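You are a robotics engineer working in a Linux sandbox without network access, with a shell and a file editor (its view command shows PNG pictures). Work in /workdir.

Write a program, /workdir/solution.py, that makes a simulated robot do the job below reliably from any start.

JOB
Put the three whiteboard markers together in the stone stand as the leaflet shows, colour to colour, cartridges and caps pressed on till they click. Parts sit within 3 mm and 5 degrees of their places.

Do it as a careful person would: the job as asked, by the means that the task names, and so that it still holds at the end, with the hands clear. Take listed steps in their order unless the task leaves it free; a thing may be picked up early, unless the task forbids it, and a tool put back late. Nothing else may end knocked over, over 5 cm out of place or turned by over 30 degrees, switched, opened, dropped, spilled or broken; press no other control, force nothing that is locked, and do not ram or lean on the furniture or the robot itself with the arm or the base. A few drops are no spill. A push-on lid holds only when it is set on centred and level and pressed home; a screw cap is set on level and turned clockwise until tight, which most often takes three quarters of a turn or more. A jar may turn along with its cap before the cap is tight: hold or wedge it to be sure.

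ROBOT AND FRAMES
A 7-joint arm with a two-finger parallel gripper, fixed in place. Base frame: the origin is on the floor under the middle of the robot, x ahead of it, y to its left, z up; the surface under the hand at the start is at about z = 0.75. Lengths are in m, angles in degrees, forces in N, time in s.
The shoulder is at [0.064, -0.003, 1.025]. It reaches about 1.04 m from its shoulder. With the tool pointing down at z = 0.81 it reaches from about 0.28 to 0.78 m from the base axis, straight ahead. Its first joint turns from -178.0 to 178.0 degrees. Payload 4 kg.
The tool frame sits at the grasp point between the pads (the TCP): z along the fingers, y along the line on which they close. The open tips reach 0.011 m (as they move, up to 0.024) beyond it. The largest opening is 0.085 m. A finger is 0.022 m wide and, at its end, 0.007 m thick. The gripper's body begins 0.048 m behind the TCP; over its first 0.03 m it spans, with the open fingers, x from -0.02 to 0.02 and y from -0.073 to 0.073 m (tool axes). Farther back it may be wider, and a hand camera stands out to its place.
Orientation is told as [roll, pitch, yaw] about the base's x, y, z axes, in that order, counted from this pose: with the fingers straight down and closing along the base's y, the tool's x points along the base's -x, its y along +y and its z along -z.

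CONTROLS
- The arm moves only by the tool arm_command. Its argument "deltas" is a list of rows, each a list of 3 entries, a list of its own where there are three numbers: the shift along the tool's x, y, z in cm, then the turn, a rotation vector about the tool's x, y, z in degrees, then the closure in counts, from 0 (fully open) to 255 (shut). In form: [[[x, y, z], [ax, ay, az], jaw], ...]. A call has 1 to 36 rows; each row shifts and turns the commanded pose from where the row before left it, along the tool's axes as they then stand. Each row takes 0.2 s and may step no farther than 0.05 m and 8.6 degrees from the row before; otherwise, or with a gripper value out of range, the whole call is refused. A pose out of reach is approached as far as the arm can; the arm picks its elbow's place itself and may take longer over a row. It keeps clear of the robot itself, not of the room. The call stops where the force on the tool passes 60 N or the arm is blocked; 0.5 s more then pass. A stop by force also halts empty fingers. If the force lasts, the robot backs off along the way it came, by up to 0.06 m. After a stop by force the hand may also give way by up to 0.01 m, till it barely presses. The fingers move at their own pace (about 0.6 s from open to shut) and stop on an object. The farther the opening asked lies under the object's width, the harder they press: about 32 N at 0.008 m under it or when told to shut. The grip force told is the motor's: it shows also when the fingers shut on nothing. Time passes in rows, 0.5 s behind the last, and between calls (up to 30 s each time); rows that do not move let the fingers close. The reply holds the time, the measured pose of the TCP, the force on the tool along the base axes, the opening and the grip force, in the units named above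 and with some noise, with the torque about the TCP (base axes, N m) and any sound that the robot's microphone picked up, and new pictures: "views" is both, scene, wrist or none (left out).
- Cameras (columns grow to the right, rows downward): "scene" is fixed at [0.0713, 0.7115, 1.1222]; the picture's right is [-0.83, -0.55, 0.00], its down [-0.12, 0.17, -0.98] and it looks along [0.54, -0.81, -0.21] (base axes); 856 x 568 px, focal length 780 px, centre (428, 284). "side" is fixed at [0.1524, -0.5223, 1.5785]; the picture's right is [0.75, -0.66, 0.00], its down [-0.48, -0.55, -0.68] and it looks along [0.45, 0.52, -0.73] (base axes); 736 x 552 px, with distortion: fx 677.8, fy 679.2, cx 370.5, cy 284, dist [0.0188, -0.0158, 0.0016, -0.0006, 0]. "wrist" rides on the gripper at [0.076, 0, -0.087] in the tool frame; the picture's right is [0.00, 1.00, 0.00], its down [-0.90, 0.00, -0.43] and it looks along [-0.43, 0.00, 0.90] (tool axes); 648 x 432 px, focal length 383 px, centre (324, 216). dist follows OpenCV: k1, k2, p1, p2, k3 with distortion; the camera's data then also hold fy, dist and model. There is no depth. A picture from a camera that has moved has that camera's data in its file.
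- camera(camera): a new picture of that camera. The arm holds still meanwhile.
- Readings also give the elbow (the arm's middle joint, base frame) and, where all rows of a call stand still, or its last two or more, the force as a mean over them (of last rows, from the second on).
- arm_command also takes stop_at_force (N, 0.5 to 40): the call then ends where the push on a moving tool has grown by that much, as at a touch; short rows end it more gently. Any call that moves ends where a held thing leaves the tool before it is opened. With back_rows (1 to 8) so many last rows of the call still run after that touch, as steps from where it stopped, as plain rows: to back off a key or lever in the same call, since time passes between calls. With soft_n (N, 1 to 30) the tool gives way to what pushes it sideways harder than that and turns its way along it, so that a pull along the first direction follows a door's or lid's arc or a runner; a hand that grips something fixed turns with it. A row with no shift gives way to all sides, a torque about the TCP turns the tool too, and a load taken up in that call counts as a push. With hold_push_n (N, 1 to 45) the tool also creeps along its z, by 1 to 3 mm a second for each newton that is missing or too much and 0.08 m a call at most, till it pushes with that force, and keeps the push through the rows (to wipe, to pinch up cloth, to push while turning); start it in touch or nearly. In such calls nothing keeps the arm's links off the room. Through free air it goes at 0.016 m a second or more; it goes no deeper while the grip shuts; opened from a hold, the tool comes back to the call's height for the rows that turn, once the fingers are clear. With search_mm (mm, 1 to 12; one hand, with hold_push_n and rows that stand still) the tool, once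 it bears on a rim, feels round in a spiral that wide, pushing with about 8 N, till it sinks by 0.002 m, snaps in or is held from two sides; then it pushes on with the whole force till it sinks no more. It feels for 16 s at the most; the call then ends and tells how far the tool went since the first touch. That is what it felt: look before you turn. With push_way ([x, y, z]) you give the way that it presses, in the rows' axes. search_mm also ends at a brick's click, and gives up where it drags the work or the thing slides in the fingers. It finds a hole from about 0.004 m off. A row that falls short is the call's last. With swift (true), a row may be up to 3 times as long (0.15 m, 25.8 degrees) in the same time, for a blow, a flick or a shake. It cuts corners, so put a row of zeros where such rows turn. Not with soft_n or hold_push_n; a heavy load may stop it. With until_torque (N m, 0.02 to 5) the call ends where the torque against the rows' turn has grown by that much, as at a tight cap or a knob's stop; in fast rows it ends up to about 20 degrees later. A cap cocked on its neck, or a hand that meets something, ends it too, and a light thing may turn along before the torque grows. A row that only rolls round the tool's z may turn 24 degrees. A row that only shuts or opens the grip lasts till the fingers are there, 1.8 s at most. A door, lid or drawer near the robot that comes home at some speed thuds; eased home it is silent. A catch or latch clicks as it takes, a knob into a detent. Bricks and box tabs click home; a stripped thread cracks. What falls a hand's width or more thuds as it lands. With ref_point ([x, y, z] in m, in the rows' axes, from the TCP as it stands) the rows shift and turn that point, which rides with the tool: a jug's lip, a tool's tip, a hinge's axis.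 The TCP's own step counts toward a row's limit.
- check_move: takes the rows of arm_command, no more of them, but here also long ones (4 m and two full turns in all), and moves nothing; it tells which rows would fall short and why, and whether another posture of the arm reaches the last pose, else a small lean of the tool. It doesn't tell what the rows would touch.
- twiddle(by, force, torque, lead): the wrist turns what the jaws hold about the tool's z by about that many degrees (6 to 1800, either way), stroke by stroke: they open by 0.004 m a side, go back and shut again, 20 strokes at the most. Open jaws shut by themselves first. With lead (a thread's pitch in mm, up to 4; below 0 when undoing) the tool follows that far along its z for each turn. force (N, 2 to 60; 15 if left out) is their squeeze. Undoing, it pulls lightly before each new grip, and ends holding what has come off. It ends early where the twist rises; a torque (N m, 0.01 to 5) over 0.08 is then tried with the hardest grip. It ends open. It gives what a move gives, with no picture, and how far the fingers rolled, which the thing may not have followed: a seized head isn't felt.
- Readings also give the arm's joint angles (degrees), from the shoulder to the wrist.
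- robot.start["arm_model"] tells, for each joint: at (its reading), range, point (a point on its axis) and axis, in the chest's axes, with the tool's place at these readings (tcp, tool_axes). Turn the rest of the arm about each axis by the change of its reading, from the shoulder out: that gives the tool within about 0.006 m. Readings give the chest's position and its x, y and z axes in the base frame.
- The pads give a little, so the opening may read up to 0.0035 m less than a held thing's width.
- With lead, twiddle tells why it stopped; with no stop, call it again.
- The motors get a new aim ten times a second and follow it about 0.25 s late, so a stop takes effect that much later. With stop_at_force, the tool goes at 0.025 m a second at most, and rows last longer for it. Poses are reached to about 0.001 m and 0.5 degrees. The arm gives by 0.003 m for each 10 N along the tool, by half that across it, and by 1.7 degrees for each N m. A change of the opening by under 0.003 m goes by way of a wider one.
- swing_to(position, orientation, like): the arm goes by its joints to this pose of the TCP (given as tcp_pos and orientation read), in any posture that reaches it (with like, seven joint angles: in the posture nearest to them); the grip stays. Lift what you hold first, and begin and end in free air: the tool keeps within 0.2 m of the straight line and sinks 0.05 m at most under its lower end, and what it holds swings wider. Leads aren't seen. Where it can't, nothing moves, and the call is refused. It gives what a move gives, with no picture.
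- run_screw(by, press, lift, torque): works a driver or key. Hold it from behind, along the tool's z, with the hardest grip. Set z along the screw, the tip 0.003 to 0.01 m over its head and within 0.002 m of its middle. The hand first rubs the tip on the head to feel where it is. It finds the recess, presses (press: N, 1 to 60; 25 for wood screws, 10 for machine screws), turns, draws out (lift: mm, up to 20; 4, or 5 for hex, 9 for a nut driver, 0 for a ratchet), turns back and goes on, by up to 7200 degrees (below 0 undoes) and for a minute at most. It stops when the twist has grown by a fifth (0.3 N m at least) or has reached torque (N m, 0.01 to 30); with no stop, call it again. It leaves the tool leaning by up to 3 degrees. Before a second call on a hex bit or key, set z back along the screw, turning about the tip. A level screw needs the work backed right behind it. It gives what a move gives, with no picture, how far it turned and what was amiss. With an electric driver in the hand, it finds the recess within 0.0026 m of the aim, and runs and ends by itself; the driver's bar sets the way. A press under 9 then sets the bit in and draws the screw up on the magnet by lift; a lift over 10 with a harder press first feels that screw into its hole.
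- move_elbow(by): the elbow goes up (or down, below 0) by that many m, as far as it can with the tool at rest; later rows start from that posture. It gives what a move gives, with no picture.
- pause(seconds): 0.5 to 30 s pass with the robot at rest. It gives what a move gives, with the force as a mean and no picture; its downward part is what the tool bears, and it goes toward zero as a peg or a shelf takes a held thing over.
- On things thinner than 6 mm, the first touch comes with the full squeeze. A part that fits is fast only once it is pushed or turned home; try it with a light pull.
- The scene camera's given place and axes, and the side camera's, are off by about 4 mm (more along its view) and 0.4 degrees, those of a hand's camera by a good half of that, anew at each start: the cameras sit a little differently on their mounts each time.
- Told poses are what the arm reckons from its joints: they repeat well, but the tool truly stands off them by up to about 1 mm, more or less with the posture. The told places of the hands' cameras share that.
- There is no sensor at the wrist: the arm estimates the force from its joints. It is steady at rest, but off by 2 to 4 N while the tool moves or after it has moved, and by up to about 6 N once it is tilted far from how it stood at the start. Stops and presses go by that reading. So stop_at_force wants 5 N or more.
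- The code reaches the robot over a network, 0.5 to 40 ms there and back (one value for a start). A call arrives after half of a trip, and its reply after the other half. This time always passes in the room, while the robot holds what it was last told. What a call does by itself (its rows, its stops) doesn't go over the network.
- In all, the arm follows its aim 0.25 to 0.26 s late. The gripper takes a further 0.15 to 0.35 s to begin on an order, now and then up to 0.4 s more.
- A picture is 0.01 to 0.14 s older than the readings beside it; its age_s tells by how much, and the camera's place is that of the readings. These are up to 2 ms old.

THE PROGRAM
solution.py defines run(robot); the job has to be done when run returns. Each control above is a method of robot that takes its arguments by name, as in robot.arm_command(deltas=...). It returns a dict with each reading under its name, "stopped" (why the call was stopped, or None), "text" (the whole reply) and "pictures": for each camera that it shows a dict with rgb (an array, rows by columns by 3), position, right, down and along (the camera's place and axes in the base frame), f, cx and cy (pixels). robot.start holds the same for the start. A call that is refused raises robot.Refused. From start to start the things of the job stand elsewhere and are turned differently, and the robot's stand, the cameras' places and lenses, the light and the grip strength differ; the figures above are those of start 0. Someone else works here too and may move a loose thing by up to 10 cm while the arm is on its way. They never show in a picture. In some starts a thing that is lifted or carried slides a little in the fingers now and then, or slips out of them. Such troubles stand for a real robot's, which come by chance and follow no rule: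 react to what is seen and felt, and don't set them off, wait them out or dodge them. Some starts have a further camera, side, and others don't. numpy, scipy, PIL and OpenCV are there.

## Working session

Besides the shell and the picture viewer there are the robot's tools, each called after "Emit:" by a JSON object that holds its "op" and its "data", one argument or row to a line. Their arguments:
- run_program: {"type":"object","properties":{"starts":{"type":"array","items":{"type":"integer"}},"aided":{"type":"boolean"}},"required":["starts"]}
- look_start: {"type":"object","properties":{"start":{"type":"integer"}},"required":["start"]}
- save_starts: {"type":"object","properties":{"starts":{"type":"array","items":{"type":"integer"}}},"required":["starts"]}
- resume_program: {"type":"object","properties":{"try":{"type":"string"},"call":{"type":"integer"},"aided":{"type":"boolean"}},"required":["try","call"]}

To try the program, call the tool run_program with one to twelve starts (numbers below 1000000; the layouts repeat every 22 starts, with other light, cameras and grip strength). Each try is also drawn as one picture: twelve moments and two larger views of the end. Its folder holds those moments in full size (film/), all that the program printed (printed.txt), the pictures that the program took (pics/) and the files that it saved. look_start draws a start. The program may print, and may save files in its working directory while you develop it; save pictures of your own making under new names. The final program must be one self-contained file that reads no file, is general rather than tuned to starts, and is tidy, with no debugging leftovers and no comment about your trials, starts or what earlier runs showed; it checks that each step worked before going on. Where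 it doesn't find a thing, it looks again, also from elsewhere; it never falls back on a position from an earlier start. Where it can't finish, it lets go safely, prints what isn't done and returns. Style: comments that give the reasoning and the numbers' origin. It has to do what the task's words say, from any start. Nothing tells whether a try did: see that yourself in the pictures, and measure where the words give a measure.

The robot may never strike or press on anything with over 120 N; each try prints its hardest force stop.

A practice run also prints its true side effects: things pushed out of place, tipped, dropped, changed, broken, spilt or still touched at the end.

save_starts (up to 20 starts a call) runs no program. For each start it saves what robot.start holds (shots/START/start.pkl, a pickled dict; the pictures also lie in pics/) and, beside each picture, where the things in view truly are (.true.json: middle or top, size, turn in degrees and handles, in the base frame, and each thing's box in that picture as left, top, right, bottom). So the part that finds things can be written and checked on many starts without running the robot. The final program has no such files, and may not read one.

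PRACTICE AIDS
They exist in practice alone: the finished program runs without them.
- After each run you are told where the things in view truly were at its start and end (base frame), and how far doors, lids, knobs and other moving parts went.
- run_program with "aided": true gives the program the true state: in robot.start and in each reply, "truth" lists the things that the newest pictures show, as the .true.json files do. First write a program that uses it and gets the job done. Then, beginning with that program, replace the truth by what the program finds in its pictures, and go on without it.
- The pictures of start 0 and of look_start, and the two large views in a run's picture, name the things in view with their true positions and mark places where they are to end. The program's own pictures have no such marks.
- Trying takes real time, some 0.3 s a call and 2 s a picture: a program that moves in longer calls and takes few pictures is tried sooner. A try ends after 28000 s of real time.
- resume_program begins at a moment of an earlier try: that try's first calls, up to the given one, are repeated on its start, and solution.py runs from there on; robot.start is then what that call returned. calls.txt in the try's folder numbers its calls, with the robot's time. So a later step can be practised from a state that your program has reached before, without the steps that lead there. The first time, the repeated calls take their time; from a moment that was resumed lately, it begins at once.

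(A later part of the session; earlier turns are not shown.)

```bash
cd /workdir; cat src/b_vis.py src/c_find.py
```

```text
# ---------------------------------------------------------------- seeing

class View:
    """A picture of the wrist camera, with the pose of the tool when it was taken."""

    def __init__(self, picture, position, axes, gap, mount):
        self.f, self.centre = picture["f"], np.array([picture["cx"], picture["cy"]]) - 0.5
        self.rgb = np.asarray(picture["rgb"], np.float32)
        self.position, self.axes, self.gap = position, axes, gap
        self.smooth = cv2.GaussianBlur(self.rgb, (0, 0), 0.7)
        self.grey, self.maps = np.zeros(3), {}
        self.set_mount(mount)

    def set_mount(self, mount):
        """mount: the camera's place and its right, down and along axes in the tool frame."""
        self.eye, self.eye_axes = self.position + self.axes @ mount[0], self.axes @ mount[1]
        self.depth = None

    def project(self, points):
        """Pixels and depths of points in the base frame."""
        local = (points - self.eye) @ self.eye_axes
        depth = np.maximum(local[..., 2], 1 * MM)
        return local[..., :2] / depth[..., None] * self.f + self.centre, depth

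    def hide_behind(self, boxes):
        """Note how far the view is free, pixel by pixel, before it meets a box or the hand."""
        size = np.array(self.rgb.shape[1::-1])
        self.depth = np.full(self.rgb.shape[:2], 9.0, np.float32)
        for box in list(boxes) + hand_boxes(self.position, self.axes, self.gap):
            pixels, depths = self.project(box.corners())
            (u0, v0), (u1, v1) = (np.clip(p, 0, size).astype(int)
                                  for p in (pixels.min(0), pixels.max(0) + 1))
            if depths.max() < 20 * MM or u0 == u1 or v0 == v1:
                continue
            u, v = (np.float32((g - c) / self.f) for g, c in
                    zip((np.arange(u0, u1)[None], np.arange(v0, v1)[:, None]), self.centre))
            start = (self.eye - box.centre) @ box.axes
            enter, leave = 0.0, 9.0
            for k, (a, b, c) in enumerate(np.float32(box.axes.T @ self.eye_axes)):
                rate = a * u + b * v + c + np.float32(1e-9)
                near, far = (np.float32(s * box.half[k] - start[k]) / rate for s in (-1, 1))
                enter = np.maximum(enter, np.minimum(near, far))
                leave = np.minimum(leave, np.maximum(near, far))
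            patch = self.depth[v0:v1, u0:u1]
            np.minimum(patch, enter, out=patch, where=(enter < leave) & (enter > 0))
        self.depth = cv2.erode(self.depth, np.ones((3, 3), np.uint8))
        return self

    def sample(self, image, pixels):
        flat = np.float32(pixels).reshape(-1, 2)
        rows = -(-len(flat) // 1024)    # OpenCV wants a map with two short sides
        grid = np.resize(flat, (rows, 1024, 2))
        values = cv2.remap(image, grid, None, cv2.INTER_LINEAR, borderMode=cv2.BORDER_REPLICATE)
        return values.reshape(rows * 1024, -1)[:len(flat)].reshape(
            pixels.shape[:-1] + image.shape[2:])

    def shows(self, points):
        """The pixels of points, and which of the points are in the picture and unhidden."""
        if self.depth is None:
            self.hide_behind([])
        pixels, depth = self.project(points)
        inner = np.clip(pixels, 2, np.array(self.rgb.shape[1::-1]) - 3)
        u, v = np.moveaxis(np.rint(inner).astype(int), -1, 0)
        return pixels, (inner == pixels).all(-1) & (depth < self.depth[v, u] + 2 * MM)

    def evidence(self, colour):
        """How much each pixel looks like a colour, from 0 to 1.

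        Ratios of channels, taken against those of the grey stone, change neither with the
        light's strength nor with its tint. The logarithm of red over green is above 0.85 on
        the red parts and under 0.4 on wood; that of blue over the rest is above 0.35 on the
        blue parts and near 0 on all that is grey. A black part is at most 0.3 times as bright
        as what lies round it, a deep shadow 0.35 times. White is less warm than the wood.
        """
        if not self.maps:
            r, g, b = np.moveaxis(np.log(self.smooth + 8) - np.float32(self.grey), -1, 0)
            bright = self.smooth.max(-1) + 1
            around = cv2.morphologyEx(bright, cv2.MORPH_OPEN, np.ones((9, 9)))
            around = cv2.morphologyEx(around, cv2.MORPH_CLOSE, np.ones((75, 75)))
            red, blue = ramp(r - g, 0.5, 0.8), ramp(b - (r + g) / 2, 0.15, 0.4)
            black = ramp(bright / around, 0.48, 0.3) * (1 - red) * (1 - blue)
            white = ramp(b - r, -0.38, -0.25) * (1 - black) * (1 - blue)
            # Closing fills the streaks that lamps leave on the glossy parts.
            self.maps = {name: cv2.morphologyEx(image, cv2.MORPH_CLOSE, np.ones((5, 5)))
                         for name, image in zip(COLOURS + ("white",), (black, red, blue, white))}
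        return self.maps[colour]


def edge_points(part, eye):
    """Points on the edges that a part shows to an eye.

    Returns the points, the edges' directions, a direction out of the part at each, and the
    sign of the step in brightness outward (0 where it depends on the background).
    """
    kind, sight = part.kind, (eye - part.foot) @ part.axes
    rows = []    # height, radius, angle round the axis, sign, slope (nan along a circle)
    for height, radius, sign in list(kind.circles) + [(h, r, 0) for h, r in kind.profile]:
        angles = np.linspace(0, 2 * np.pi, int(2 * np.pi * radius / (1.5 * MM)), endpoint=False)
        rows += [(height, radius, angle, sign, np.nan) for angle in angles]
    drawn = sum(int(2 * np.pi * radius / (1.5 * MM)) for _, radius, _ in kind.circles)
    for (h0, r0), (h1, r1) in zip(kind.profile, kind.profile[1:]):
        # A cone's outline runs where the line of sight grazes it.
        slope = (r1 - r0) / (h1 - h0)
        cosine = (r0 + slope * (sight[2] - h0)) / np.hypot(*sight[:2])
        if abs(cosine) < 1:
            seen = (h1 - h0) * np.hypot(*sight[:2]) / np.linalg.norm(sight - h0 * Z)
            for height in np.linspace(h0, h1, int(seen / (1.5 * MM)) + 2)[1:-1]:
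                for side in (-1, 1):
                    angle = np.arctan2(sight[1], sight[0]) + side * np.arccos(cosine)
                    rows.append((height, r0 + slope * (height - h0), angle, 0, slope))
    height, radius, angle, sign, slope = np.array(rows).T
    out = np.stack([np.cos(angle), np.sin(angle), 0 * angle], 1)
    points = out * radius[:, None] + height[:, None] * Z
    along = np.where(np.isnan(slope)[:, None], np.cross(Z, out), Z + out * slope[:, None])
    # Follow each line of sight both ways. With the part in front, the point is hidden. With
    # the part behind, it is not on the outline, and shows only if it is a drawn circle's.
    steps = np.geomspace(0.3 * MM, 120 * MM, 40)[:, None, None] * unit(sight - points)
    in_front, behind = (
        (np.hypot(path[..., 0], path[..., 1]) < kind.radius(path[..., 2]) - 0.1 * MM).any(0)
        for path in (points + steps, points - steps))
    keep = ~in_front & (~behind | (np.arange(len(points)) < drawn))
    points, along, out = (a[keep] @ part.axes.T for a in (points, along, out))
    return points + part.foot, along, out, sign[keep]


def measure_edges(part, view, reach):
    """Look across each edge of a part, up to `reach` pixels or so, for the picture's edge.

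    Returns the points, how their pixels move across the edge per m of shift, the offsets
    found in pixels, and weights that grow with the contrast.
    """
    points, along, out, sign = edge_points(part, view.eye)
    pixels, seen = view.shows(points)
    if not seen.any():
        return np.zeros((0, 3)), np.zeros((0, 3)), np.zeros(0), np.zeros(0)
    points, along, out, sign, pixels = (a[seen] for a in (points, along, out, sign, pixels))
    rates = np.stack([view.project(points + 1e-5 * e)[0] - pixels for e in (X, Y, Z)], 2) / 1e-5
    normal = unit((rates @ along[..., None])[:, ::-1, 0] * [1, -1])
    across = (normal[:, None] @ rates)[:, 0]
    flip = np.where((across * out).sum(1) < 0, -1, 1)[:, None]
    normal, across = normal * flip, across * flip
    count = int(4 * reach) + 3
    offsets = np.arange(-count, count + 1) * 0.5
    line = view.sample(view.smooth, pixels[:, None] + offsets[:, None] * normal[:, None])
    step = (line[:, 2:] - line[:, :-2]) / (line.mean(1, keepdims=True) + 20)
    strength = np.where(sign[:, None] == 0, np.linalg.norm(step, axis=2) / np.sqrt(3),
                        sign[:, None] * step.mean(2))
    before, here, after = strength[:, :-2], strength[:, 1:-1], strength[:, 2:]
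    offsets = offsets[2:-2]
    merit = np.where((here > before) & (here >= after), here, 0)
    merit = merit * np.exp(-0.5 * (offsets / reach) ** 2)
    best = np.arange(len(points)), merit.argmax(1)
    bend = np.minimum(before[best] - 2 * here[best] + after[best], -1e-6)
    found = offsets[best[1]] + np.clip(0.25 * (before[best] - after[best]) / bend, -0.25, 0.25)
    # Grain makes steps of up to 2 % a pixel; one of 12 % is a sure edge.
    return points, across, found, ramp(here[best], 0.02, 0.12) * (merit[best] > 0)


def fit(part, views, spread, pivot=0.0, reach=2.5 * MM):
    """Shift and tilt a part till its edges lie on those in the pictures.

    spread says how far the pose given may be off: three shifts of the point at the height
    `pivot` along the part's axes, in mm, and the tilts about its first two, in degrees.
    Returns the part and the share of its edges that were found within a pixel or so.
    """
    scale = np.array(spread) * np.array([MM] * 3 + [np.pi / 180] * 2)
    anchor, axes, state, share = part.at(pivot), part.axes, np.zeros(5), 0.0
    for narrowing in (1, 1, 0.7, 0.5, 0.35, 0.25, 0.15, 0.15, 0.15):
        matrix, vector, hits = np.eye(5), -state, [np.zeros(0)]
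        for view in views:
            window = max(1.0, narrowing * reach * view.f / np.linalg.norm(anchor - view.eye))
            points, across, found, weight = measure_edges(part, view, min(window, 12))
            hits.append(ramp(weight, 0, 0.3) * np.exp(-0.5 * (found / 0.8) ** 2))
            lever = np.cross(points - part.at(pivot), across)
            rows = np.hstack([across @ axes, lever @ axes[:, :2]]) * scale
            # Neighbouring points share their errors, so each counts as good to 1 pixel only.
            weight = weight / (1 + (found / (0.6 * window)) ** 2)
            matrix += rows.T @ (rows * weight[:, None])
            vector = vector + rows.T @ (weight * found)
        state = state + np.linalg.solve(matrix, vector)
        change = state * scale
        tilted = turn(np.degrees(axes[:, :2] @ change[3:])) @ axes
        part = Part(part.kind, part.colour, anchor + axes @ change[:3] - pivot * tilted[:, 2],
                    tilted)
        hits = np.concatenate(hits)
        share = hits.sum() / max(len(hits), 20)
    return part, share


def mean_of(values, chosen):
    return (values * chosen).sum(-1) / (chosen.sum(-1) + 1e-9)


def likeness(kind, colour, feet, ups, views, lowest=0.0):
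    """How well poses of a part (feet and axes, a row each) explain the colours seen.

    It is the evidence for the colour inside the outline less that just outside it, as a mean
    over the views that show most of the part: near 0.8 for the true pose. Heights under
    `lowest` are left out, for a part that stands in a hole.
    """
    levels = np.arange(kind.length - 3 * MM, lowest + 2 * MM, -6 * MM)[::-1]
    radii = kind.radius(levels)[:, None]
    tinted = np.array([any(a < h < b for a, b in kind.coloured) for h in levels])
    spine = feet[:, None] + levels[:, None] * ups[:, None]
    total, count = np.zeros(len(feet)), np.zeros(len(feet))
    for view in views:
        sight = unit(spine.mean(1) - view.eye)
        side = unit(np.cross(ups, sight) + 1e-6)[:, None]
        onward = np.cross(sight[:, None], side)
        slant = np.abs((sight * ups).sum(1))[:, None, None]
        # Colours are read on the surface that faces the eye.
        front = unit(np.cross(side, ups[:, None]))
        front *= -np.sign((front * sight[:, None]).sum(-1, keepdims=True))
        inside = np.stack([spine + radii * (k * side + np.sqrt(1 - k * k) * front)
                           for k in (-0.6, 0, 0.6)], 2).reshape(len(feet), -1, 3)
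        rim = [spine[:, tinted] + s * (radii[tinted] + 2.5 * MM) * side for s in (-1, 1)]
        for end, s in ((0, -1), (-1, 1)):
            if tinted[end] and (s > 0 or lowest == 0):
                tip = spine[:, [end]] + s * 3 * MM * ups[:, None]
                tip = tip + s * (radii[end] * slant + 2.5 * MM) * onward
                rim += [tip + k * radii[end] * side for k in (-0.5, 0, 0.5)]
        pixels, seen = view.shows(inside)
        if not seen.any():
            continue
        inked = np.repeat(tinted, 3)
        within = mean_of(view.sample(view.evidence(colour), pixels), seen & inked)
        if not tinted.all():
            within *= 0.4 + 0.6 * mean_of(view.sample(view.evidence("white"), pixels), seen & ~inked)
        pixels, clear = view.shows(np.concatenate(rim, 1))
        spill = mean_of(view.sample(view.evidence(colour), pixels), clear)
        # Seen end on, a glossy side mirrors the table instead of showing its colour.
        trust = ramp(seen[:, inked].mean(1), 0.5, 0.9) * ramp(slant[:, 0, 0], 0.99, 0.92)
        total += trust * (within - spill)
        count += trust
    return total / (count + 0.2)


# ---------------------------------------------------------------- finding things

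PITCH = 60 * MM            # from hole to hole of the stand
STAND_HEIGHT = 51 * MM     # its top over the table: 42 mm of stone on a board of 9 mm
UPRIGHT = 15               # a part that tilts more counts as lying
MERIT = 0.27               # what a sighting must have to count; see judge()


def grid(centre, half, step):
    """A level grid of points round a centre."""
    x, y = (np.arange(-h, h + step / 2, step) for h in half)
    return centre + x[:, None, None] * X + y[None, :, None] * Y


def ring_map(view, points, radius, spacing, rank):
    """How well each point of a level 1 mm grid does as the middle of a thin white ring.

    The ring is set against what lies `spacing` mm inside and outside it, in 15 directions.
    The `rank` worst of them do not count, as something may stand in front.
    """
    pixels, seen = view.shows(points)
    plan = np.log(view.sample(view.smooth, pixels).min(-1) + 20)
    contrasts = []
    for angle in range(0, 360, 24):
        way = turn(angle * Z)[:2, 0]
        inner, line, outer = (np.roll(plan, np.rint(r * way).astype(int), (0, 1))
                              for r in (radius - spacing, radius, radius + spacing))
        contrasts.append(line - np.maximum(inner, outer))
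    return np.partition(contrasts, rank, axis=0)[rank] * seen, seen


def find_rings(view, level):
    """The middles of three white rings in a row on a level plane, left to right, or None."""
    points = grid(np.r_[view.eye[:2] + 0.05 * view.eye_axes[:2, 2], level], (0.3, 0.36), MM)
    ring = maximum_filter(ring_map(view, points, 18.5, 4, 6)[0], 3)
    best, found = 0.08, None
    for angle in np.radians(np.arange(-88, 90, 2)):
        step = np.rint(PITCH / MM * np.array([-np.sin(angle), np.cos(angle)])).astype(int)
        row = np.minimum(ring, np.minimum(np.roll(ring, step, (0, 1)),
                                          np.roll(ring, -step, (0, 1))))
        if row.max() > best:
            best, middle = row.max(), points[np.unravel_index(row.argmax(), row.shape)]
            found = [middle + k * np.r_[step, 0] * MM for k in (1, 0, -1)]
    return found


def find_rims(views, centre, half):
    """The feet of standing barrels, from their white rims; centre is at the height of the feet."""
    points = grid(centre + BARREL.length * Z, half, MM)
    maps, seen = zip(*(ring_map(view, points, 7.7, 3.5, 7) for view in views))
    rim = np.sum(maps, 0) / (np.sum(seen, 0) + 1)
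    peaks = np.argwhere((rim == maximum_filter(rim, 15)) & (rim > 0.03))
    peaks = sorted(map(tuple, peaks), key=lambda peak: -rim[peak])[:6]
    return [points[peak] - BARREL.length * Z for peak in peaks]


def fit_ring(centre, views, reach=2.5 * MM):
    ring, share = fit(Part(RING, "white", centre, np.eye(3)), views,
                      (10, 10, 0.01, 0.01, 0.01), reach=reach)
    return ring.foot, share


def calibrate(views, rings, mount):
    """Where the camera truly sits on the hand, and the rings, from several views of them.

    The views must differ by rolls of the hand: only a roll tells a camera that sits off its
    place from a stand that does. The mount told is good to about 3 mm and 0.3 degrees.
    """
    sightings = []
    for view in views:
        for k, ring in enumerate(rings):
            centre, share = fit_ring(ring, [view], 5 * MM)
            if share > 0.6:
                sightings.append((view, k, view.project(centre)[0]))
    if len(sightings) < 2 * len(views):
        raise Trouble("the stand's rings do not show well enough to measure them")

    def unpack(x):
        along = turn(x[9] * Z) @ unit(rings[0] - rings[2])
        return ((mount[0] + x[:3] * MM, mount[1] @ turn(x[3:6])),
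                [rings[1] + x[6:9] * MM + k * PITCH * along for k in (1, 0, -1)])

    def misses(x):
        new_mount, new_rings = unpack(x)
        for view in views:
            view.set_mount(new_mount)
        seen = [view.project(new_rings[k])[0] - pixel for view, k, pixel in sightings]
        return np.r_[np.ravel(seen) / 0.4, x[:3] / 3, x[3:6] / 0.3]

    result = least_squares(misses, np.zeros(10), loss="soft_l1").x
    if np.median(np.abs(misses(result)[:-6])) > 2:
        raise Trouble("the stand's rings do not agree from view to view")
    return unpack(result)


def mean_evidence(colour, points, views, radius=0.0):
    """The evidence for a colour at points, or on the near side of upright rods through them."""
    total, count = 0.0, 0.5
    for view in views:
        pixels, seen = view.shows(points + radius * unit((view.eye - points) * [1, 1, 0]))
        total, count = total + view.sample(view.evidence(colour), pixels) * seen, count + seen
    return total / count


def axes_along(up):
    """Axes for a part that points this way, with the second one level."""
    level = unit(np.cross(Z, up)) if abs(up[2]) < 0.95 else unit(np.cross(up, X))
    return np.stack([np.cross(level, up), level, up], 1)


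def candidates(kind, colour, views, ground, lying):
    """The poses of a standing or lying part that best explain the colours in the views.

    ground is a grid of points on the surfaces that the part may rest on.
    """
    # Seeds are the spots where the views agree on the colour at the height it would have.
    mark = np.mean(kind.coloured[-1]) if kind is not CARTRIDGE else 70 * MM
    spots = ground + (kind.radius(mark) if lying else mark) * Z
    level = np.float32(mean_evidence(colour, spots, views, 0 if lying else kind.radius(mark)))
    merit = (level - 0.7 * cv2.blur(level, (13, 13))).ravel()
    order = np.argsort(-merit)[:500 if lying else 3000]
    seeds = spots.reshape(-1, 3)[order[merit[order] > 0.1]]
    if not len(seeds):
        return []
    headings = np.radians(np.arange(0, 180, 15) if kind is CAP else np.arange(0, 360, 12))
    ways = [np.array([np.cos(a), np.sin(a), 0]) for a in headings] if lying else [Z]
    spots, ups = np.repeat(seeds, len(ways), 0), np.tile(ways, (len(seeds), 1))
    lowest = 0.0 if lying or kind is CAP else 30 * MM

    def rate(spots, ups):
        return likeness(kind, colour, spots - mark * ups, ups, views, lowest)

    scores, found = rate(spots, ups), []
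    moves = np.vstack([np.zeros(3), np.eye(3), -np.eye(3)])
    while len(found) < 6 and scores.max() > 0.2:
        spot, up = spots[scores.argmax()], ups[scores.argmax()]
        scores[np.linalg.norm(spots - spot, axis=1) < 15 * MM] = 0
        for size in (4, 4, 3, 3, 2, 2, 2, 1, 1, 1):
            # Climb: try small shifts, and for a lying part small turns, and keep the best.
            tries = [(spot + size * MM * shift, unit(up + size * 0.03 * bend))
                     for shift in moves for bend in (moves if lying else moves[:1])]
            rated = rate(*map(np.array, zip(*tries)))
            spot, up = tries[rated.argmax()]
        found.append((rated.max(), Part(kind, colour, spot - mark * up, axes_along(up))))
    return [part for score, part in found if score > 0.3]


def judge(part, views):
    """Fit a part to the views. Returns it with a merit: its likeness times its edges' share.

    The merit is above 0.33 for a true part, and under 0.22 for a shadow or a printed picture.
    """
    kind, lying = part.kind, part.tilt > UPRIGHT
    spread = (4, 4, 4, 8, 8) if lying else (4, 4, 4, 1, 1)
    part, share = fit(part, views, spread, kind.length / 2, 4 * MM)
    lowest = 0.0 if lying or kind is CAP else 30 * MM
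    return part, share * likeness(kind, part.colour, part.foot[None], part.axis[None], views,
                                  lowest)[0]


def mouth_first(cap, views):
    """The cap with its foot at its open end, and how sure that is (above 0.3 is sure).

    A cap tapers too little for its outline to tell. But its mouth is a dark hole, a quarter
    as bright as its side, while the closed end is more than half as bright.
    """
    vote = 0.0
    for sign, end in ((1, cap), (-1, cap.reversed())):
        total, count = 0.0, 0.3
        for view in views:
            sight = unit(view.eye - end.foot)
            front = unit(sight - (sight @ end.axis) * end.axis)
            side = np.cross(front, end.axis)
            face = [end.foot + (a * front + b * side) * MM for a in (0, 2) for b in (-2, 0, 2)]
            flank = [end.at(h * MM) + 9 * MM * unit(front + b * side)
                     for h in (8, 16) for b in (-0.6, 0, 0.6)]
            pixels, seen = view.shows(np.array([face, flank]))
            dark, light = np.median(view.sample(view.rgb, pixels).max(-1), axis=1) + 3
            weight = ramp(-sight @ end.axis, 0.25, 0.55) * seen.all()
            total, count = total + weight * np.log(0.5 * light / dark), count + weight
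        vote += sign * total / count
    return (cap if vote > 0 else cap.reversed()), abs(vote)
```

```bash
cd /workdir; cat src/d_arm.py src/e_job.py
```

```text
# ---------------------------------------------------------------- the arm

SHOULDER = np.array([0.06, 0.0, 1.025])
TOOL_DOWN = np.diag([-1.0, 1.0, -1.0])    # the tool's axes when its orientation reads zero
OPEN, SHUT = 0, 255


def jaw_for(gap):
    """The closure that gives a gap: 0 counts are 85 mm, and a count is a third of a mm."""
    return int(np.clip(round((85.3 - gap / MM) / 0.333), OPEN, SHUT))


def stretch(position, axes):
    """The wrist's distance from the shoulder. The arm manages from 0.245 to 0.72 m."""
    return np.linalg.norm(position - 0.31 * axes[:, 2] - SHOULDER)


def within_reach(position, axes):
    """The pose, shifted level to or from the shoulder where the arm could not take it."""
    outward = unit((position - SHOULDER) * [1, 1, 0])
    for _ in range(60):
        length = stretch(position, axes)
        position = position + 4 * MM * outward * (int(length < 0.27) - int(length > 0.708))
    return position, axes


def lean_and_roll(position, axes):
    """An orientation as a swing from straight down, and a roll much like the last joint's."""
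    lean = swing(-Z, axes[:, 2])
    return lean, wrap(bearing(turn(-lean) @ axes[:, 0]) - bearing(position))


class Arm:
    """Moves to poses in the base frame, and keeps track of the pose that is commanded."""

    def __init__(self, robot):
        self.robot = robot
        self.clicked = False
        self.read(robot.start)
        self.aim, self.jaw = (self.position, self.axes), jaw_for(self.gap)
        picture = robot.start["pictures"]["wrist"]
        looks = np.stack([picture[k] for k in ("right", "down", "along")], 1)
        self.mount = (self.axes.T @ (picture["position"] - self.position),
                      Rotation.from_matrix(self.axes.T @ looks).as_matrix())

    def read(self, reply):
        self.position = np.array(reply["tcp_pos"])
        self.axes = (Rotation.from_euler("xyz", reply["orientation"], degrees=True).as_matrix()
                     @ TOOL_DOWN)
        self.gap, self.force = reply["finger_gap"], np.array(reply["wrist_force"])
        self.joints = reply["joint angles"]
        sounds = [line for line in reply.get("text", "").splitlines() if line.startswith("heard")]
        self.clicked |= any("snap" in line or "click" in line for line in sounds)
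        return reply

    def rows(self, poses, step, angle):
        """Rows through the poses. The roll goes the way that keeps the last joint in range."""
        (here, axes), rows = self.aim, []
        lean, roll = lean_and_roll(here, axes)
        roll = self.joints[6] + wrap(roll - self.joints[6])
        for goal, goal_axes in poses:
            goal_lean, goal_roll = lean_and_roll(goal, goal_axes)
            if abs(wrap(goal_roll - roll)) < 10 and abs(roll) < 190:
                goal_roll = roll + wrap(goal_roll - roll)
            start = here
            twist = goal_roll - roll + wrap(bearing(goal) - bearing(start))
            count = int(max(np.linalg.norm(goal - start) / step,
                            (np.linalg.norm(goal_lean - lean) + abs(twist)) / angle)) + 1
            for t in np.arange(1, count + 1) / count:
                point = start + t * (goal - start)
                turned = (turn(lean + t * (goal_lean - lean))
                          @ hand_axes(0, roll + bearing(start) + t * twist))
                rows.append([(100 * axes.T @ (point - here)).tolist(),
                             turn_vector(axes.T @ turned).tolist(), self.jaw])
                here, axes = point, turned
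            lean, roll = goal_lean, goal_roll
        return rows

    def reaches(self, poses):
        rows = self.rows(poses, 0.3, 45)[:36]
        try:
            return "short" not in self.robot.check_move(deltas=rows)["text"]
        except self.robot.Refused:
            return False

    def move(self, *poses, step=0.03, guard=None, free=True):
        """Go through the poses; guard is the rise of force, in N, that ends the move.

        Returns False where the arm was stopped on the way.
        """
        rows = self.rows(poses, step, 8)
        options = {"stop_at_force": guard} if guard else {}
        for first in range(0, len(rows), 36):
            reply = self.robot.arm_command(deltas=rows[first:first + 36], **options)
            if self.read(reply)["stopped"] or "out of reach" in reply["text"]:
                self.aim = self.position, self.axes
                if reply["stopped"]:
                    return False
                raise Trouble("the arm fell short of a pose")
        # In free air, what is left of the error goes into the next move. Only a part of it,
        # since the joints stick and a full correction overshoots.
        (goal, goal_axes), gain = poses[-1], 0.6 * free
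        self.aim = (goal + gain * (self.position - goal),
                    turn(gain * turn_vector(self.axes @ goal_axes.T)) @ goal_axes)
        return True

    def settle(self, position, axes, within=0.4 * MM):
        for _ in range(6):
            self.move((position, axes))
            if (np.linalg.norm(self.position - position) < within
                    and np.linalg.norm(turn_vector(self.axes @ axes.T)) < 0.3):
                break

    def stay(self, rows=1, **options):
        still = [[0, 0, 0], [0, 0, 0], self.jaw]
        return self.read(self.robot.arm_command(deltas=[still] * rows, **options))

    def set_jaw(self, jaw):
        """Open or shut. The fingers may begin 0.75 s late and take 0.6 s: hence seven rows."""
        if jaw != self.jaw:
            self.jaw = jaw
            self.stay(7)

    def look(self):
        """A picture. The still row lets the arm come to rest, as pictures lag the readings."""
        picture = self.stay(views="wrist")["pictures"]["wrist"]
        return View(picture, self.position, self.axes, self.gap, self.mount)

    def is_wound_up(self):
        """The arm picks its elbow's place itself, and may wind its spare joints up by and by."""
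        return abs(self.joints[2]) > 50 or abs(self.joints[4]) > 100

    def unwind(self):
        """Take the plain posture, elbow up. The tool swings wide meanwhile: do it high up."""
        angles = Rotation.from_matrix(self.axes @ TOOL_DOWN).as_euler("xyz", degrees=True)
        plain = [-float(bearing(self.position)), 15, 0, 90, 0, 50, 0]
        try:
            self.read(self.robot.swing_to(position=self.position.tolist(),
                                          orientation=angles.tolist(), like=plain))
        except self.robot.Refused:
            return
        self.aim = self.position, self.axes


# ---------------------------------------------------------------- the bench

TABLE = 0.75
HOME = np.array([0.55, 0.0, 1.10]), hand_axes(25)
# What stands round the stand, in mm from the table under its middle; x points away from
# the robot. The barrels' rack is on the left and the cartridges' on the right.
TABLE_TOP = Box.spanning((-600, 600), (-900, 900), (-50, 0))
BOARD = Box.spanning((-145, 145), (-320, 320), (-10, 9))
STAND = Box.spanning((-37, 37), (-100, 100), (0, 51))
RACKS = {BARREL: Box.spanning((-45, 5), (132, 298), (0, 37)),
         CARTRIDGE: Box.spanning((17, 63), (-295, -135), (0, 37))}
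PEGS = [Box.spanning((-74, -62), (y - 6, y + 6), (0, 22)) for y in (-160, -215, -270)]
LEAFLET = Box.spanning((-3, 20), (-205, 225), (0, 305)).placed(155 * MM * X, turn(28 * Y))


class Bench:
    """What is known of the things on the table, and the looking that keeps it up to date."""

    def __init__(self, arm):
        self.arm = arm
        self.rings = {}        # colour: the middle of its hole, in the stand's top
        self.stand = None      # origin and axes
        self.board = None      # origin and axes
        self.parts = {}        # (kind, colour): where it was last seen or put
        self.held = None       # the part in the fingers, in the tool frame
        self.grey = np.zeros(3)

    # -- what is where

    def floors(self):
        return [box.placed(*self.board) for box in (TABLE_TOP, BOARD)]

    def blocks(self):
        return [box.placed(*self.board) for box in RACKS.values()] + [STAND.placed(*self.stand)]

    def obstacles(self, *but):
        if self.board is None:
            return []
        return (self.blocks() + [box.placed(*self.board) for box in PEGS + [LEAFLET]]
                + [part.box() for key, part in self.parts.items() if key not in but])

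    def ceiling(self):
        """The height above which the way is free: 15 mm over the tallest part."""
        if not self.parts:
            return TABLE + 0.18
        return max(heights([p.box() for p in self.parts.values()]).max(), TABLE + 0.126) + 15 * MM

    def seat(self, kind, colour):
        """A part as it stands when it is home."""
        return Part(kind, colour, self.rings[colour] + kind.seat * Z, np.eye(3))

    def ground(self, centre, half, boxes):
        """A grid of points on the highest of the boxes under each."""
        points = grid(centre * [1, 1, 0], half, 4 * MM)
        for box in boxes:
            over = (np.abs((points - box.centre) @ box.axes)[..., :2] < box.half[:2]).all(-1)
            points[over, 2] = np.maximum(points[over, 2], box.centre[2] + box.half[2])
        return points

    # -- getting about

    def solids(self, position, axes):
        """The hand at a pose, with what it holds."""
        boxes = hand_boxes(position, axes, self.arm.gap)
        return boxes + ([self.held.placed(position, axes).box()] if self.held else [])

    def go(self, *poses, **options):
        arrived = self.arm.move(*poses, **options)
        self.check_grip()
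        if not arrived:
            raise Trouble("the arm was stopped on its way")

    def check_grip(self):
        if self.held and self.arm.gap < 6 * MM:
            part, self.held = self.held.placed(self.arm.position, self.arm.axes), None
            raise Trouble(f"the {part} slipped out of the fingers")

    def route(self, start, goal):
        """The poses that lead up, across under the ceiling's height, and down to the goal."""
        turning = turn_vector(goal[1] @ start[1].T)
        hang = min(heights(self.solids(np.zeros(3), turn(t * turning) @ start[1])).min()
                   for t in np.linspace(0, 1, 5))
        level = self.ceiling() - hang
        return [within_reach(position + (level - position[2]) * Z, axes)
                for position, axes in (start, goal) if position[2] < level - 2 * MM] + [goal]

    def travel(self, position, axes):
        self.go(*self.route(self.arm.aim, (position, axes)))

    def go_home(self):
        self.travel(*HOME)
        if self.arm.is_wound_up():
            self.arm.unwind()

    # -- looking

    def look(self):
        view = self.arm.look()
        self.check_grip()
        view.grey = self.grey
        return view

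    def look_from(self, eye, axes):
        if self.arm.is_wound_up():
            self.go_home()
        position = eye - axes @ self.arm.mount[0]
        position[2] += max(0, self.ceiling() - heights(self.solids(position, axes)).min())
        self.travel(*within_reach(position, axes))
        return self.look()

    def look_at(self, target, offset):
        """A view of a point from an offset, or from as near to that as the arm can get."""
        options = []
        for share, swivel in itertools.product((1, 0.7, 0.4, 0), (0, 30, -30, 60, -60, 90, -90)):
            eye, heading = target + offset * [share, share, 1], bearing(target) + swivel
            ahead, aside, down = turn(-heading * Z) @ (target - eye) * [1, 1, -1]
            for rise in (10, 2, 18):
                # The target shows this many degrees over the picture's middle, clear of the
                # fingers. The picture reaches 40 degrees to either side.
                axes = hand_axes(25 - rise + np.degrees(np.arctan2(ahead, down)), heading)
                position = eye - axes @ self.arm.mount[0]
                wrist = position - 0.31 * axes[:, 2]
                # With the wrist nearer than 0.3 m to the base's axis, the arm winds itself up.
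                faults = (abs(aside) > 0.58 * np.hypot(ahead, down), np.hypot(*wrist[:2]) < 0.3,
                          stretch(position, axes) > 0.705,
                          clearance(self.solids(position, axes),
                                    [LEAFLET.placed(*self.board)]) < 20 * MM)
                cost = 100 * sum(faults) + 10 * (1 - share) + abs(swivel) / 45 + (rise != 10) / 4
                options.append((cost, eye, axes))
        return self.look_from(*min(options, key=lambda option: option[0])[1:])

    def screen(self, views, *but):
        """Tell the views what hides things, but for the parts that are looked for."""
        boxes = self.obstacles(*but) + self.floors()[1:]
        return [view.hide_behind(boxes) for view in views]

    # -- the stand

    def spot_stand(self):
        """Look for the rings from above, and from other places if they do not show."""
        for x, y in ((0.58, 0), (0.6, 0.25), (0.6, -0.25), (0.72, 0), (0.5, 0.45), (0.5, -0.45)):
            view = self.look_from(np.array([x, y, 1.21]), hand_axes(25, bearing((x, y)) / 2))
            rings = find_rings(view, TABLE + STAND_HEIGHT)
            if rings:
                return view, rings
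        raise Trouble("the stand is nowhere to be seen")

    def set_stand(self, rings):
        left, middle, right = rings
        self.stand = middle - STAND_HEIGHT * Z, turn((bearing(left - right) - 90) * Z)
        return [middle + k * PITCH * self.stand[1][:, 1] for k in (1, 0, -1)]

    def measure_stand(self):
        """Find the stand, calibrate the camera on it, and read the colour of each hole."""
        view, rings = self.spot_stand()
        views = [view]
        for distance, lean, roll in ((0.27, 25, 0), (0.27, 25, 70), (0.17, 25, 70), (0.17, 25, -70),
                                     (0.27, 25, -70), (0.18, 38, 0), (0.17, 12, 0)):
            axes = hand_axes(lean, bearing(rings[1])) @ turn(roll * Z)
            self.travel(*within_reach(rings[1] - distance * axes[:, 2], axes))
            views.append(self.look())
        self.arm.mount, rings = calibrate(views, rings, self.arm.mount)
        rings = self.set_stand(rings)
        self.board = self.stand
        stone = np.array([ring + self.stand[1] @ [x, y, 0] for ring in rings
                          for x in (-28 * MM, 28 * MM) for y in (-20 * MM, 0, 20 * MM)])
        self.grey = view.grey = np.log(np.median(view.sample(view.rgb, view.project(stone)[0]), 0)
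                                       + 8)
        circle = np.array([turn(angle * Z) @ X for angle in range(0, 360, 30)]) * 14 * MM
        match = {(colour, k): mean_evidence(colour, ring + circle, [view]).mean()
                 for colour in COLOURS[1:] for k, ring in enumerate(rings)}
        order = max(itertools.permutations(range(3)),
                    key=lambda ks: match["red", ks[1]] + match["blue", ks[2]])
        if min(match["red", order[1]], match["blue", order[2]]) < 0.3:
            raise Trouble("the colours of the stand's rings do not show")
        self.rings = {COLOURS[order.index(k)]: ring for k, ring in enumerate(rings)}

    def stand_shows_in(self, view):
        """Whether the rings are where they were: the view must match one at least."""
        view.hide_behind([part.box() for part in self.parts.values()])
        fits = [(ring, *fit_ring(ring, [view])) for ring in self.rings.values()]
        shifts = [np.linalg.norm(new - old) for old, new, share in fits if share > 0.5]
        return bool(shifts) and min(shifts) < 1.5 * MM

    def follow_stand(self):
        """Find the stand anew, and take along what is known to be in it."""
        old, (view, rings) = self.stand, self.spot_stand()
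        inside = [part for part in self.parts.values() if self.in_stand(part)]
        near = self.look_at(rings[1], 0.27 * Z)
        level = next(iter(self.rings.values()))[2]
        rings = [fit_ring(np.r_[ring[:2], level], [view, near], 4 * MM)[0] for ring in rings]
        self.rings = dict(zip(self.rings, self.set_stand(rings)))
        for part in inside:
            self.parts[part.key] = part.seen_from(*old).placed(*self.stand)

    def in_stand(self, part):
        """Whether a part stands in line with its own hole, and no higher than the mouth."""
        offset = part.foot - self.rings[part.colour]
        return (part.tilt < UPRIGHT and np.hypot(*offset[:2]) < 7 * MM
                and part.kind.seat - 4 * MM < offset[2] < part.kind.mouth - 4 * MM)

    # -- the parts

    def search(self, kind, colour, views, centre, half):
        """The best sighting of a part, standing or lying, in a region; or None."""
        views, found = self.screen(views, (kind, colour)), []
        for lying in (False, True):
            # Barrels and cartridges stand in the racks' holes, not on top of them.
            boxes = self.floors() + (self.blocks() if lying or kind is CAP else [])
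            guesses = candidates(kind, colour, views, self.ground(centre, half, boxes), lying)
            if not lying:
                guesses += [Part(kind, colour, self.seat(kind, c).foot, np.eye(3)) for c in COLOURS]
            found += [judge(guess, views) for guess in guesses]
            part, merit = max(found, key=lambda sighting: sighting[1])
            if merit > 0.5:
                break
        return part if merit > MERIT else None

    def survey(self, wanted, wide=False):
        """Look the table over in two rows of views, and note the wanted parts that show."""
        self.arm.jaw = OPEN
        origin, axes = self.board
        # The near row looks back toward the robot, so that the wrist keeps away from the base.
        rows = ((-0.17, 0), (0.04, 33)) if wide else ((-0.10, 5), (-0.03, 28))
        across = np.linspace(0.45, -0.52, 7) if wide else np.linspace(0.33, -0.41, 6)
        views = []
        for (x, lean), order in zip(rows, (1, -1)):
            for y in across[::order]:
                eye = origin + axes @ [x, y, 0.38 if wide else 0.35]
                views.append(self.look_from(eye, hand_axes(lean, bearing(eye) / 2)))
        centre, half = origin - 0.06 * X, (0.34, 0.58) if wide else (0.25, 0.5)
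        for key in wanted:
            self.parts.pop(key, None)
        for key in wanted:
            part = self.search(*key, views, centre, half)
            if part:
                self.parts[key] = part

    def take_stock(self):
        """Find all parts. Cartridges first: they are the plainest, and hide the others."""
        self.survey([(kind, colour) for kind in (CARTRIDGE, BARREL, CAP) for colour in COLOURS])
        racked = [self.parts.get((kind, colour)) for kind in RACKS for colour in COLOURS]
        if all(part and part.tilt < UPRIGHT and not self.in_stand(part) for part in racked):
            # The racks belong to the board, on which the stand is only set down.
            seen = np.array([part.foot for part in racked]).reshape(2, 3, 3).mean(1)
            drawn = np.array([box.centre for box in RACKS.values()])
            axes = turn((bearing(seen[0] - seen[1]) - bearing(drawn[0] - drawn[1])) * Z)
            origin = seen.mean(0) - axes @ drawn.mean(0)
            self.board = np.r_[origin[:2], self.stand[0][2]], axes

    def inspect(self, part):
        """Measure a part in two near views. Returns it as it is now, or None if it is gone."""
        lying = part.tilt > UPRIGHT
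        height = self.ceiling() + 0.135 - part.middle[2]
        if lying:    # from beyond either end, to see into a cap's mouth
            spread = 0.75 * height * unit(part.axis * [1, 1, 0])
        else:
            spread = 0.5 * height * unit(np.cross(Z, part.middle))
        spread *= np.sign(spread @ (self.arm.position - part.middle) + 1e-9)
        views = self.screen([self.look_at(part.middle, height * Z + s * spread) for s in (1, -1)],
                            part.key)
        seen, merit = judge(part, views)
        if merit < MERIT:
            return None
        if lying and part.kind is CAP:
            seen, sureness = mouth_first(seen, views)
            if sureness < 0.3:
                views += [self.look_at(part.middle, height * Z + turn(angle * Z) @ spread)
                          for angle in (35, -35, 145, -145)]
                seen = mouth_first(seen, self.screen(views, part.key))[0]
            seen = judge(seen, views)[0]
        return seen

    def find(self, kind, colour):
        """Where a part is now: look where it was, then over the table, then farther out."""
        key = kind, colour
        for wide in (False, True, None):
            part = self.parts.get(key) and self.inspect(self.parts[key])
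            if part:
                self.parts[key] = part
                return part
            if wide is not None:
                self.survey([key], wide)
        raise Trouble(f"the {colour} {kind.name} is nowhere to be seen")
```

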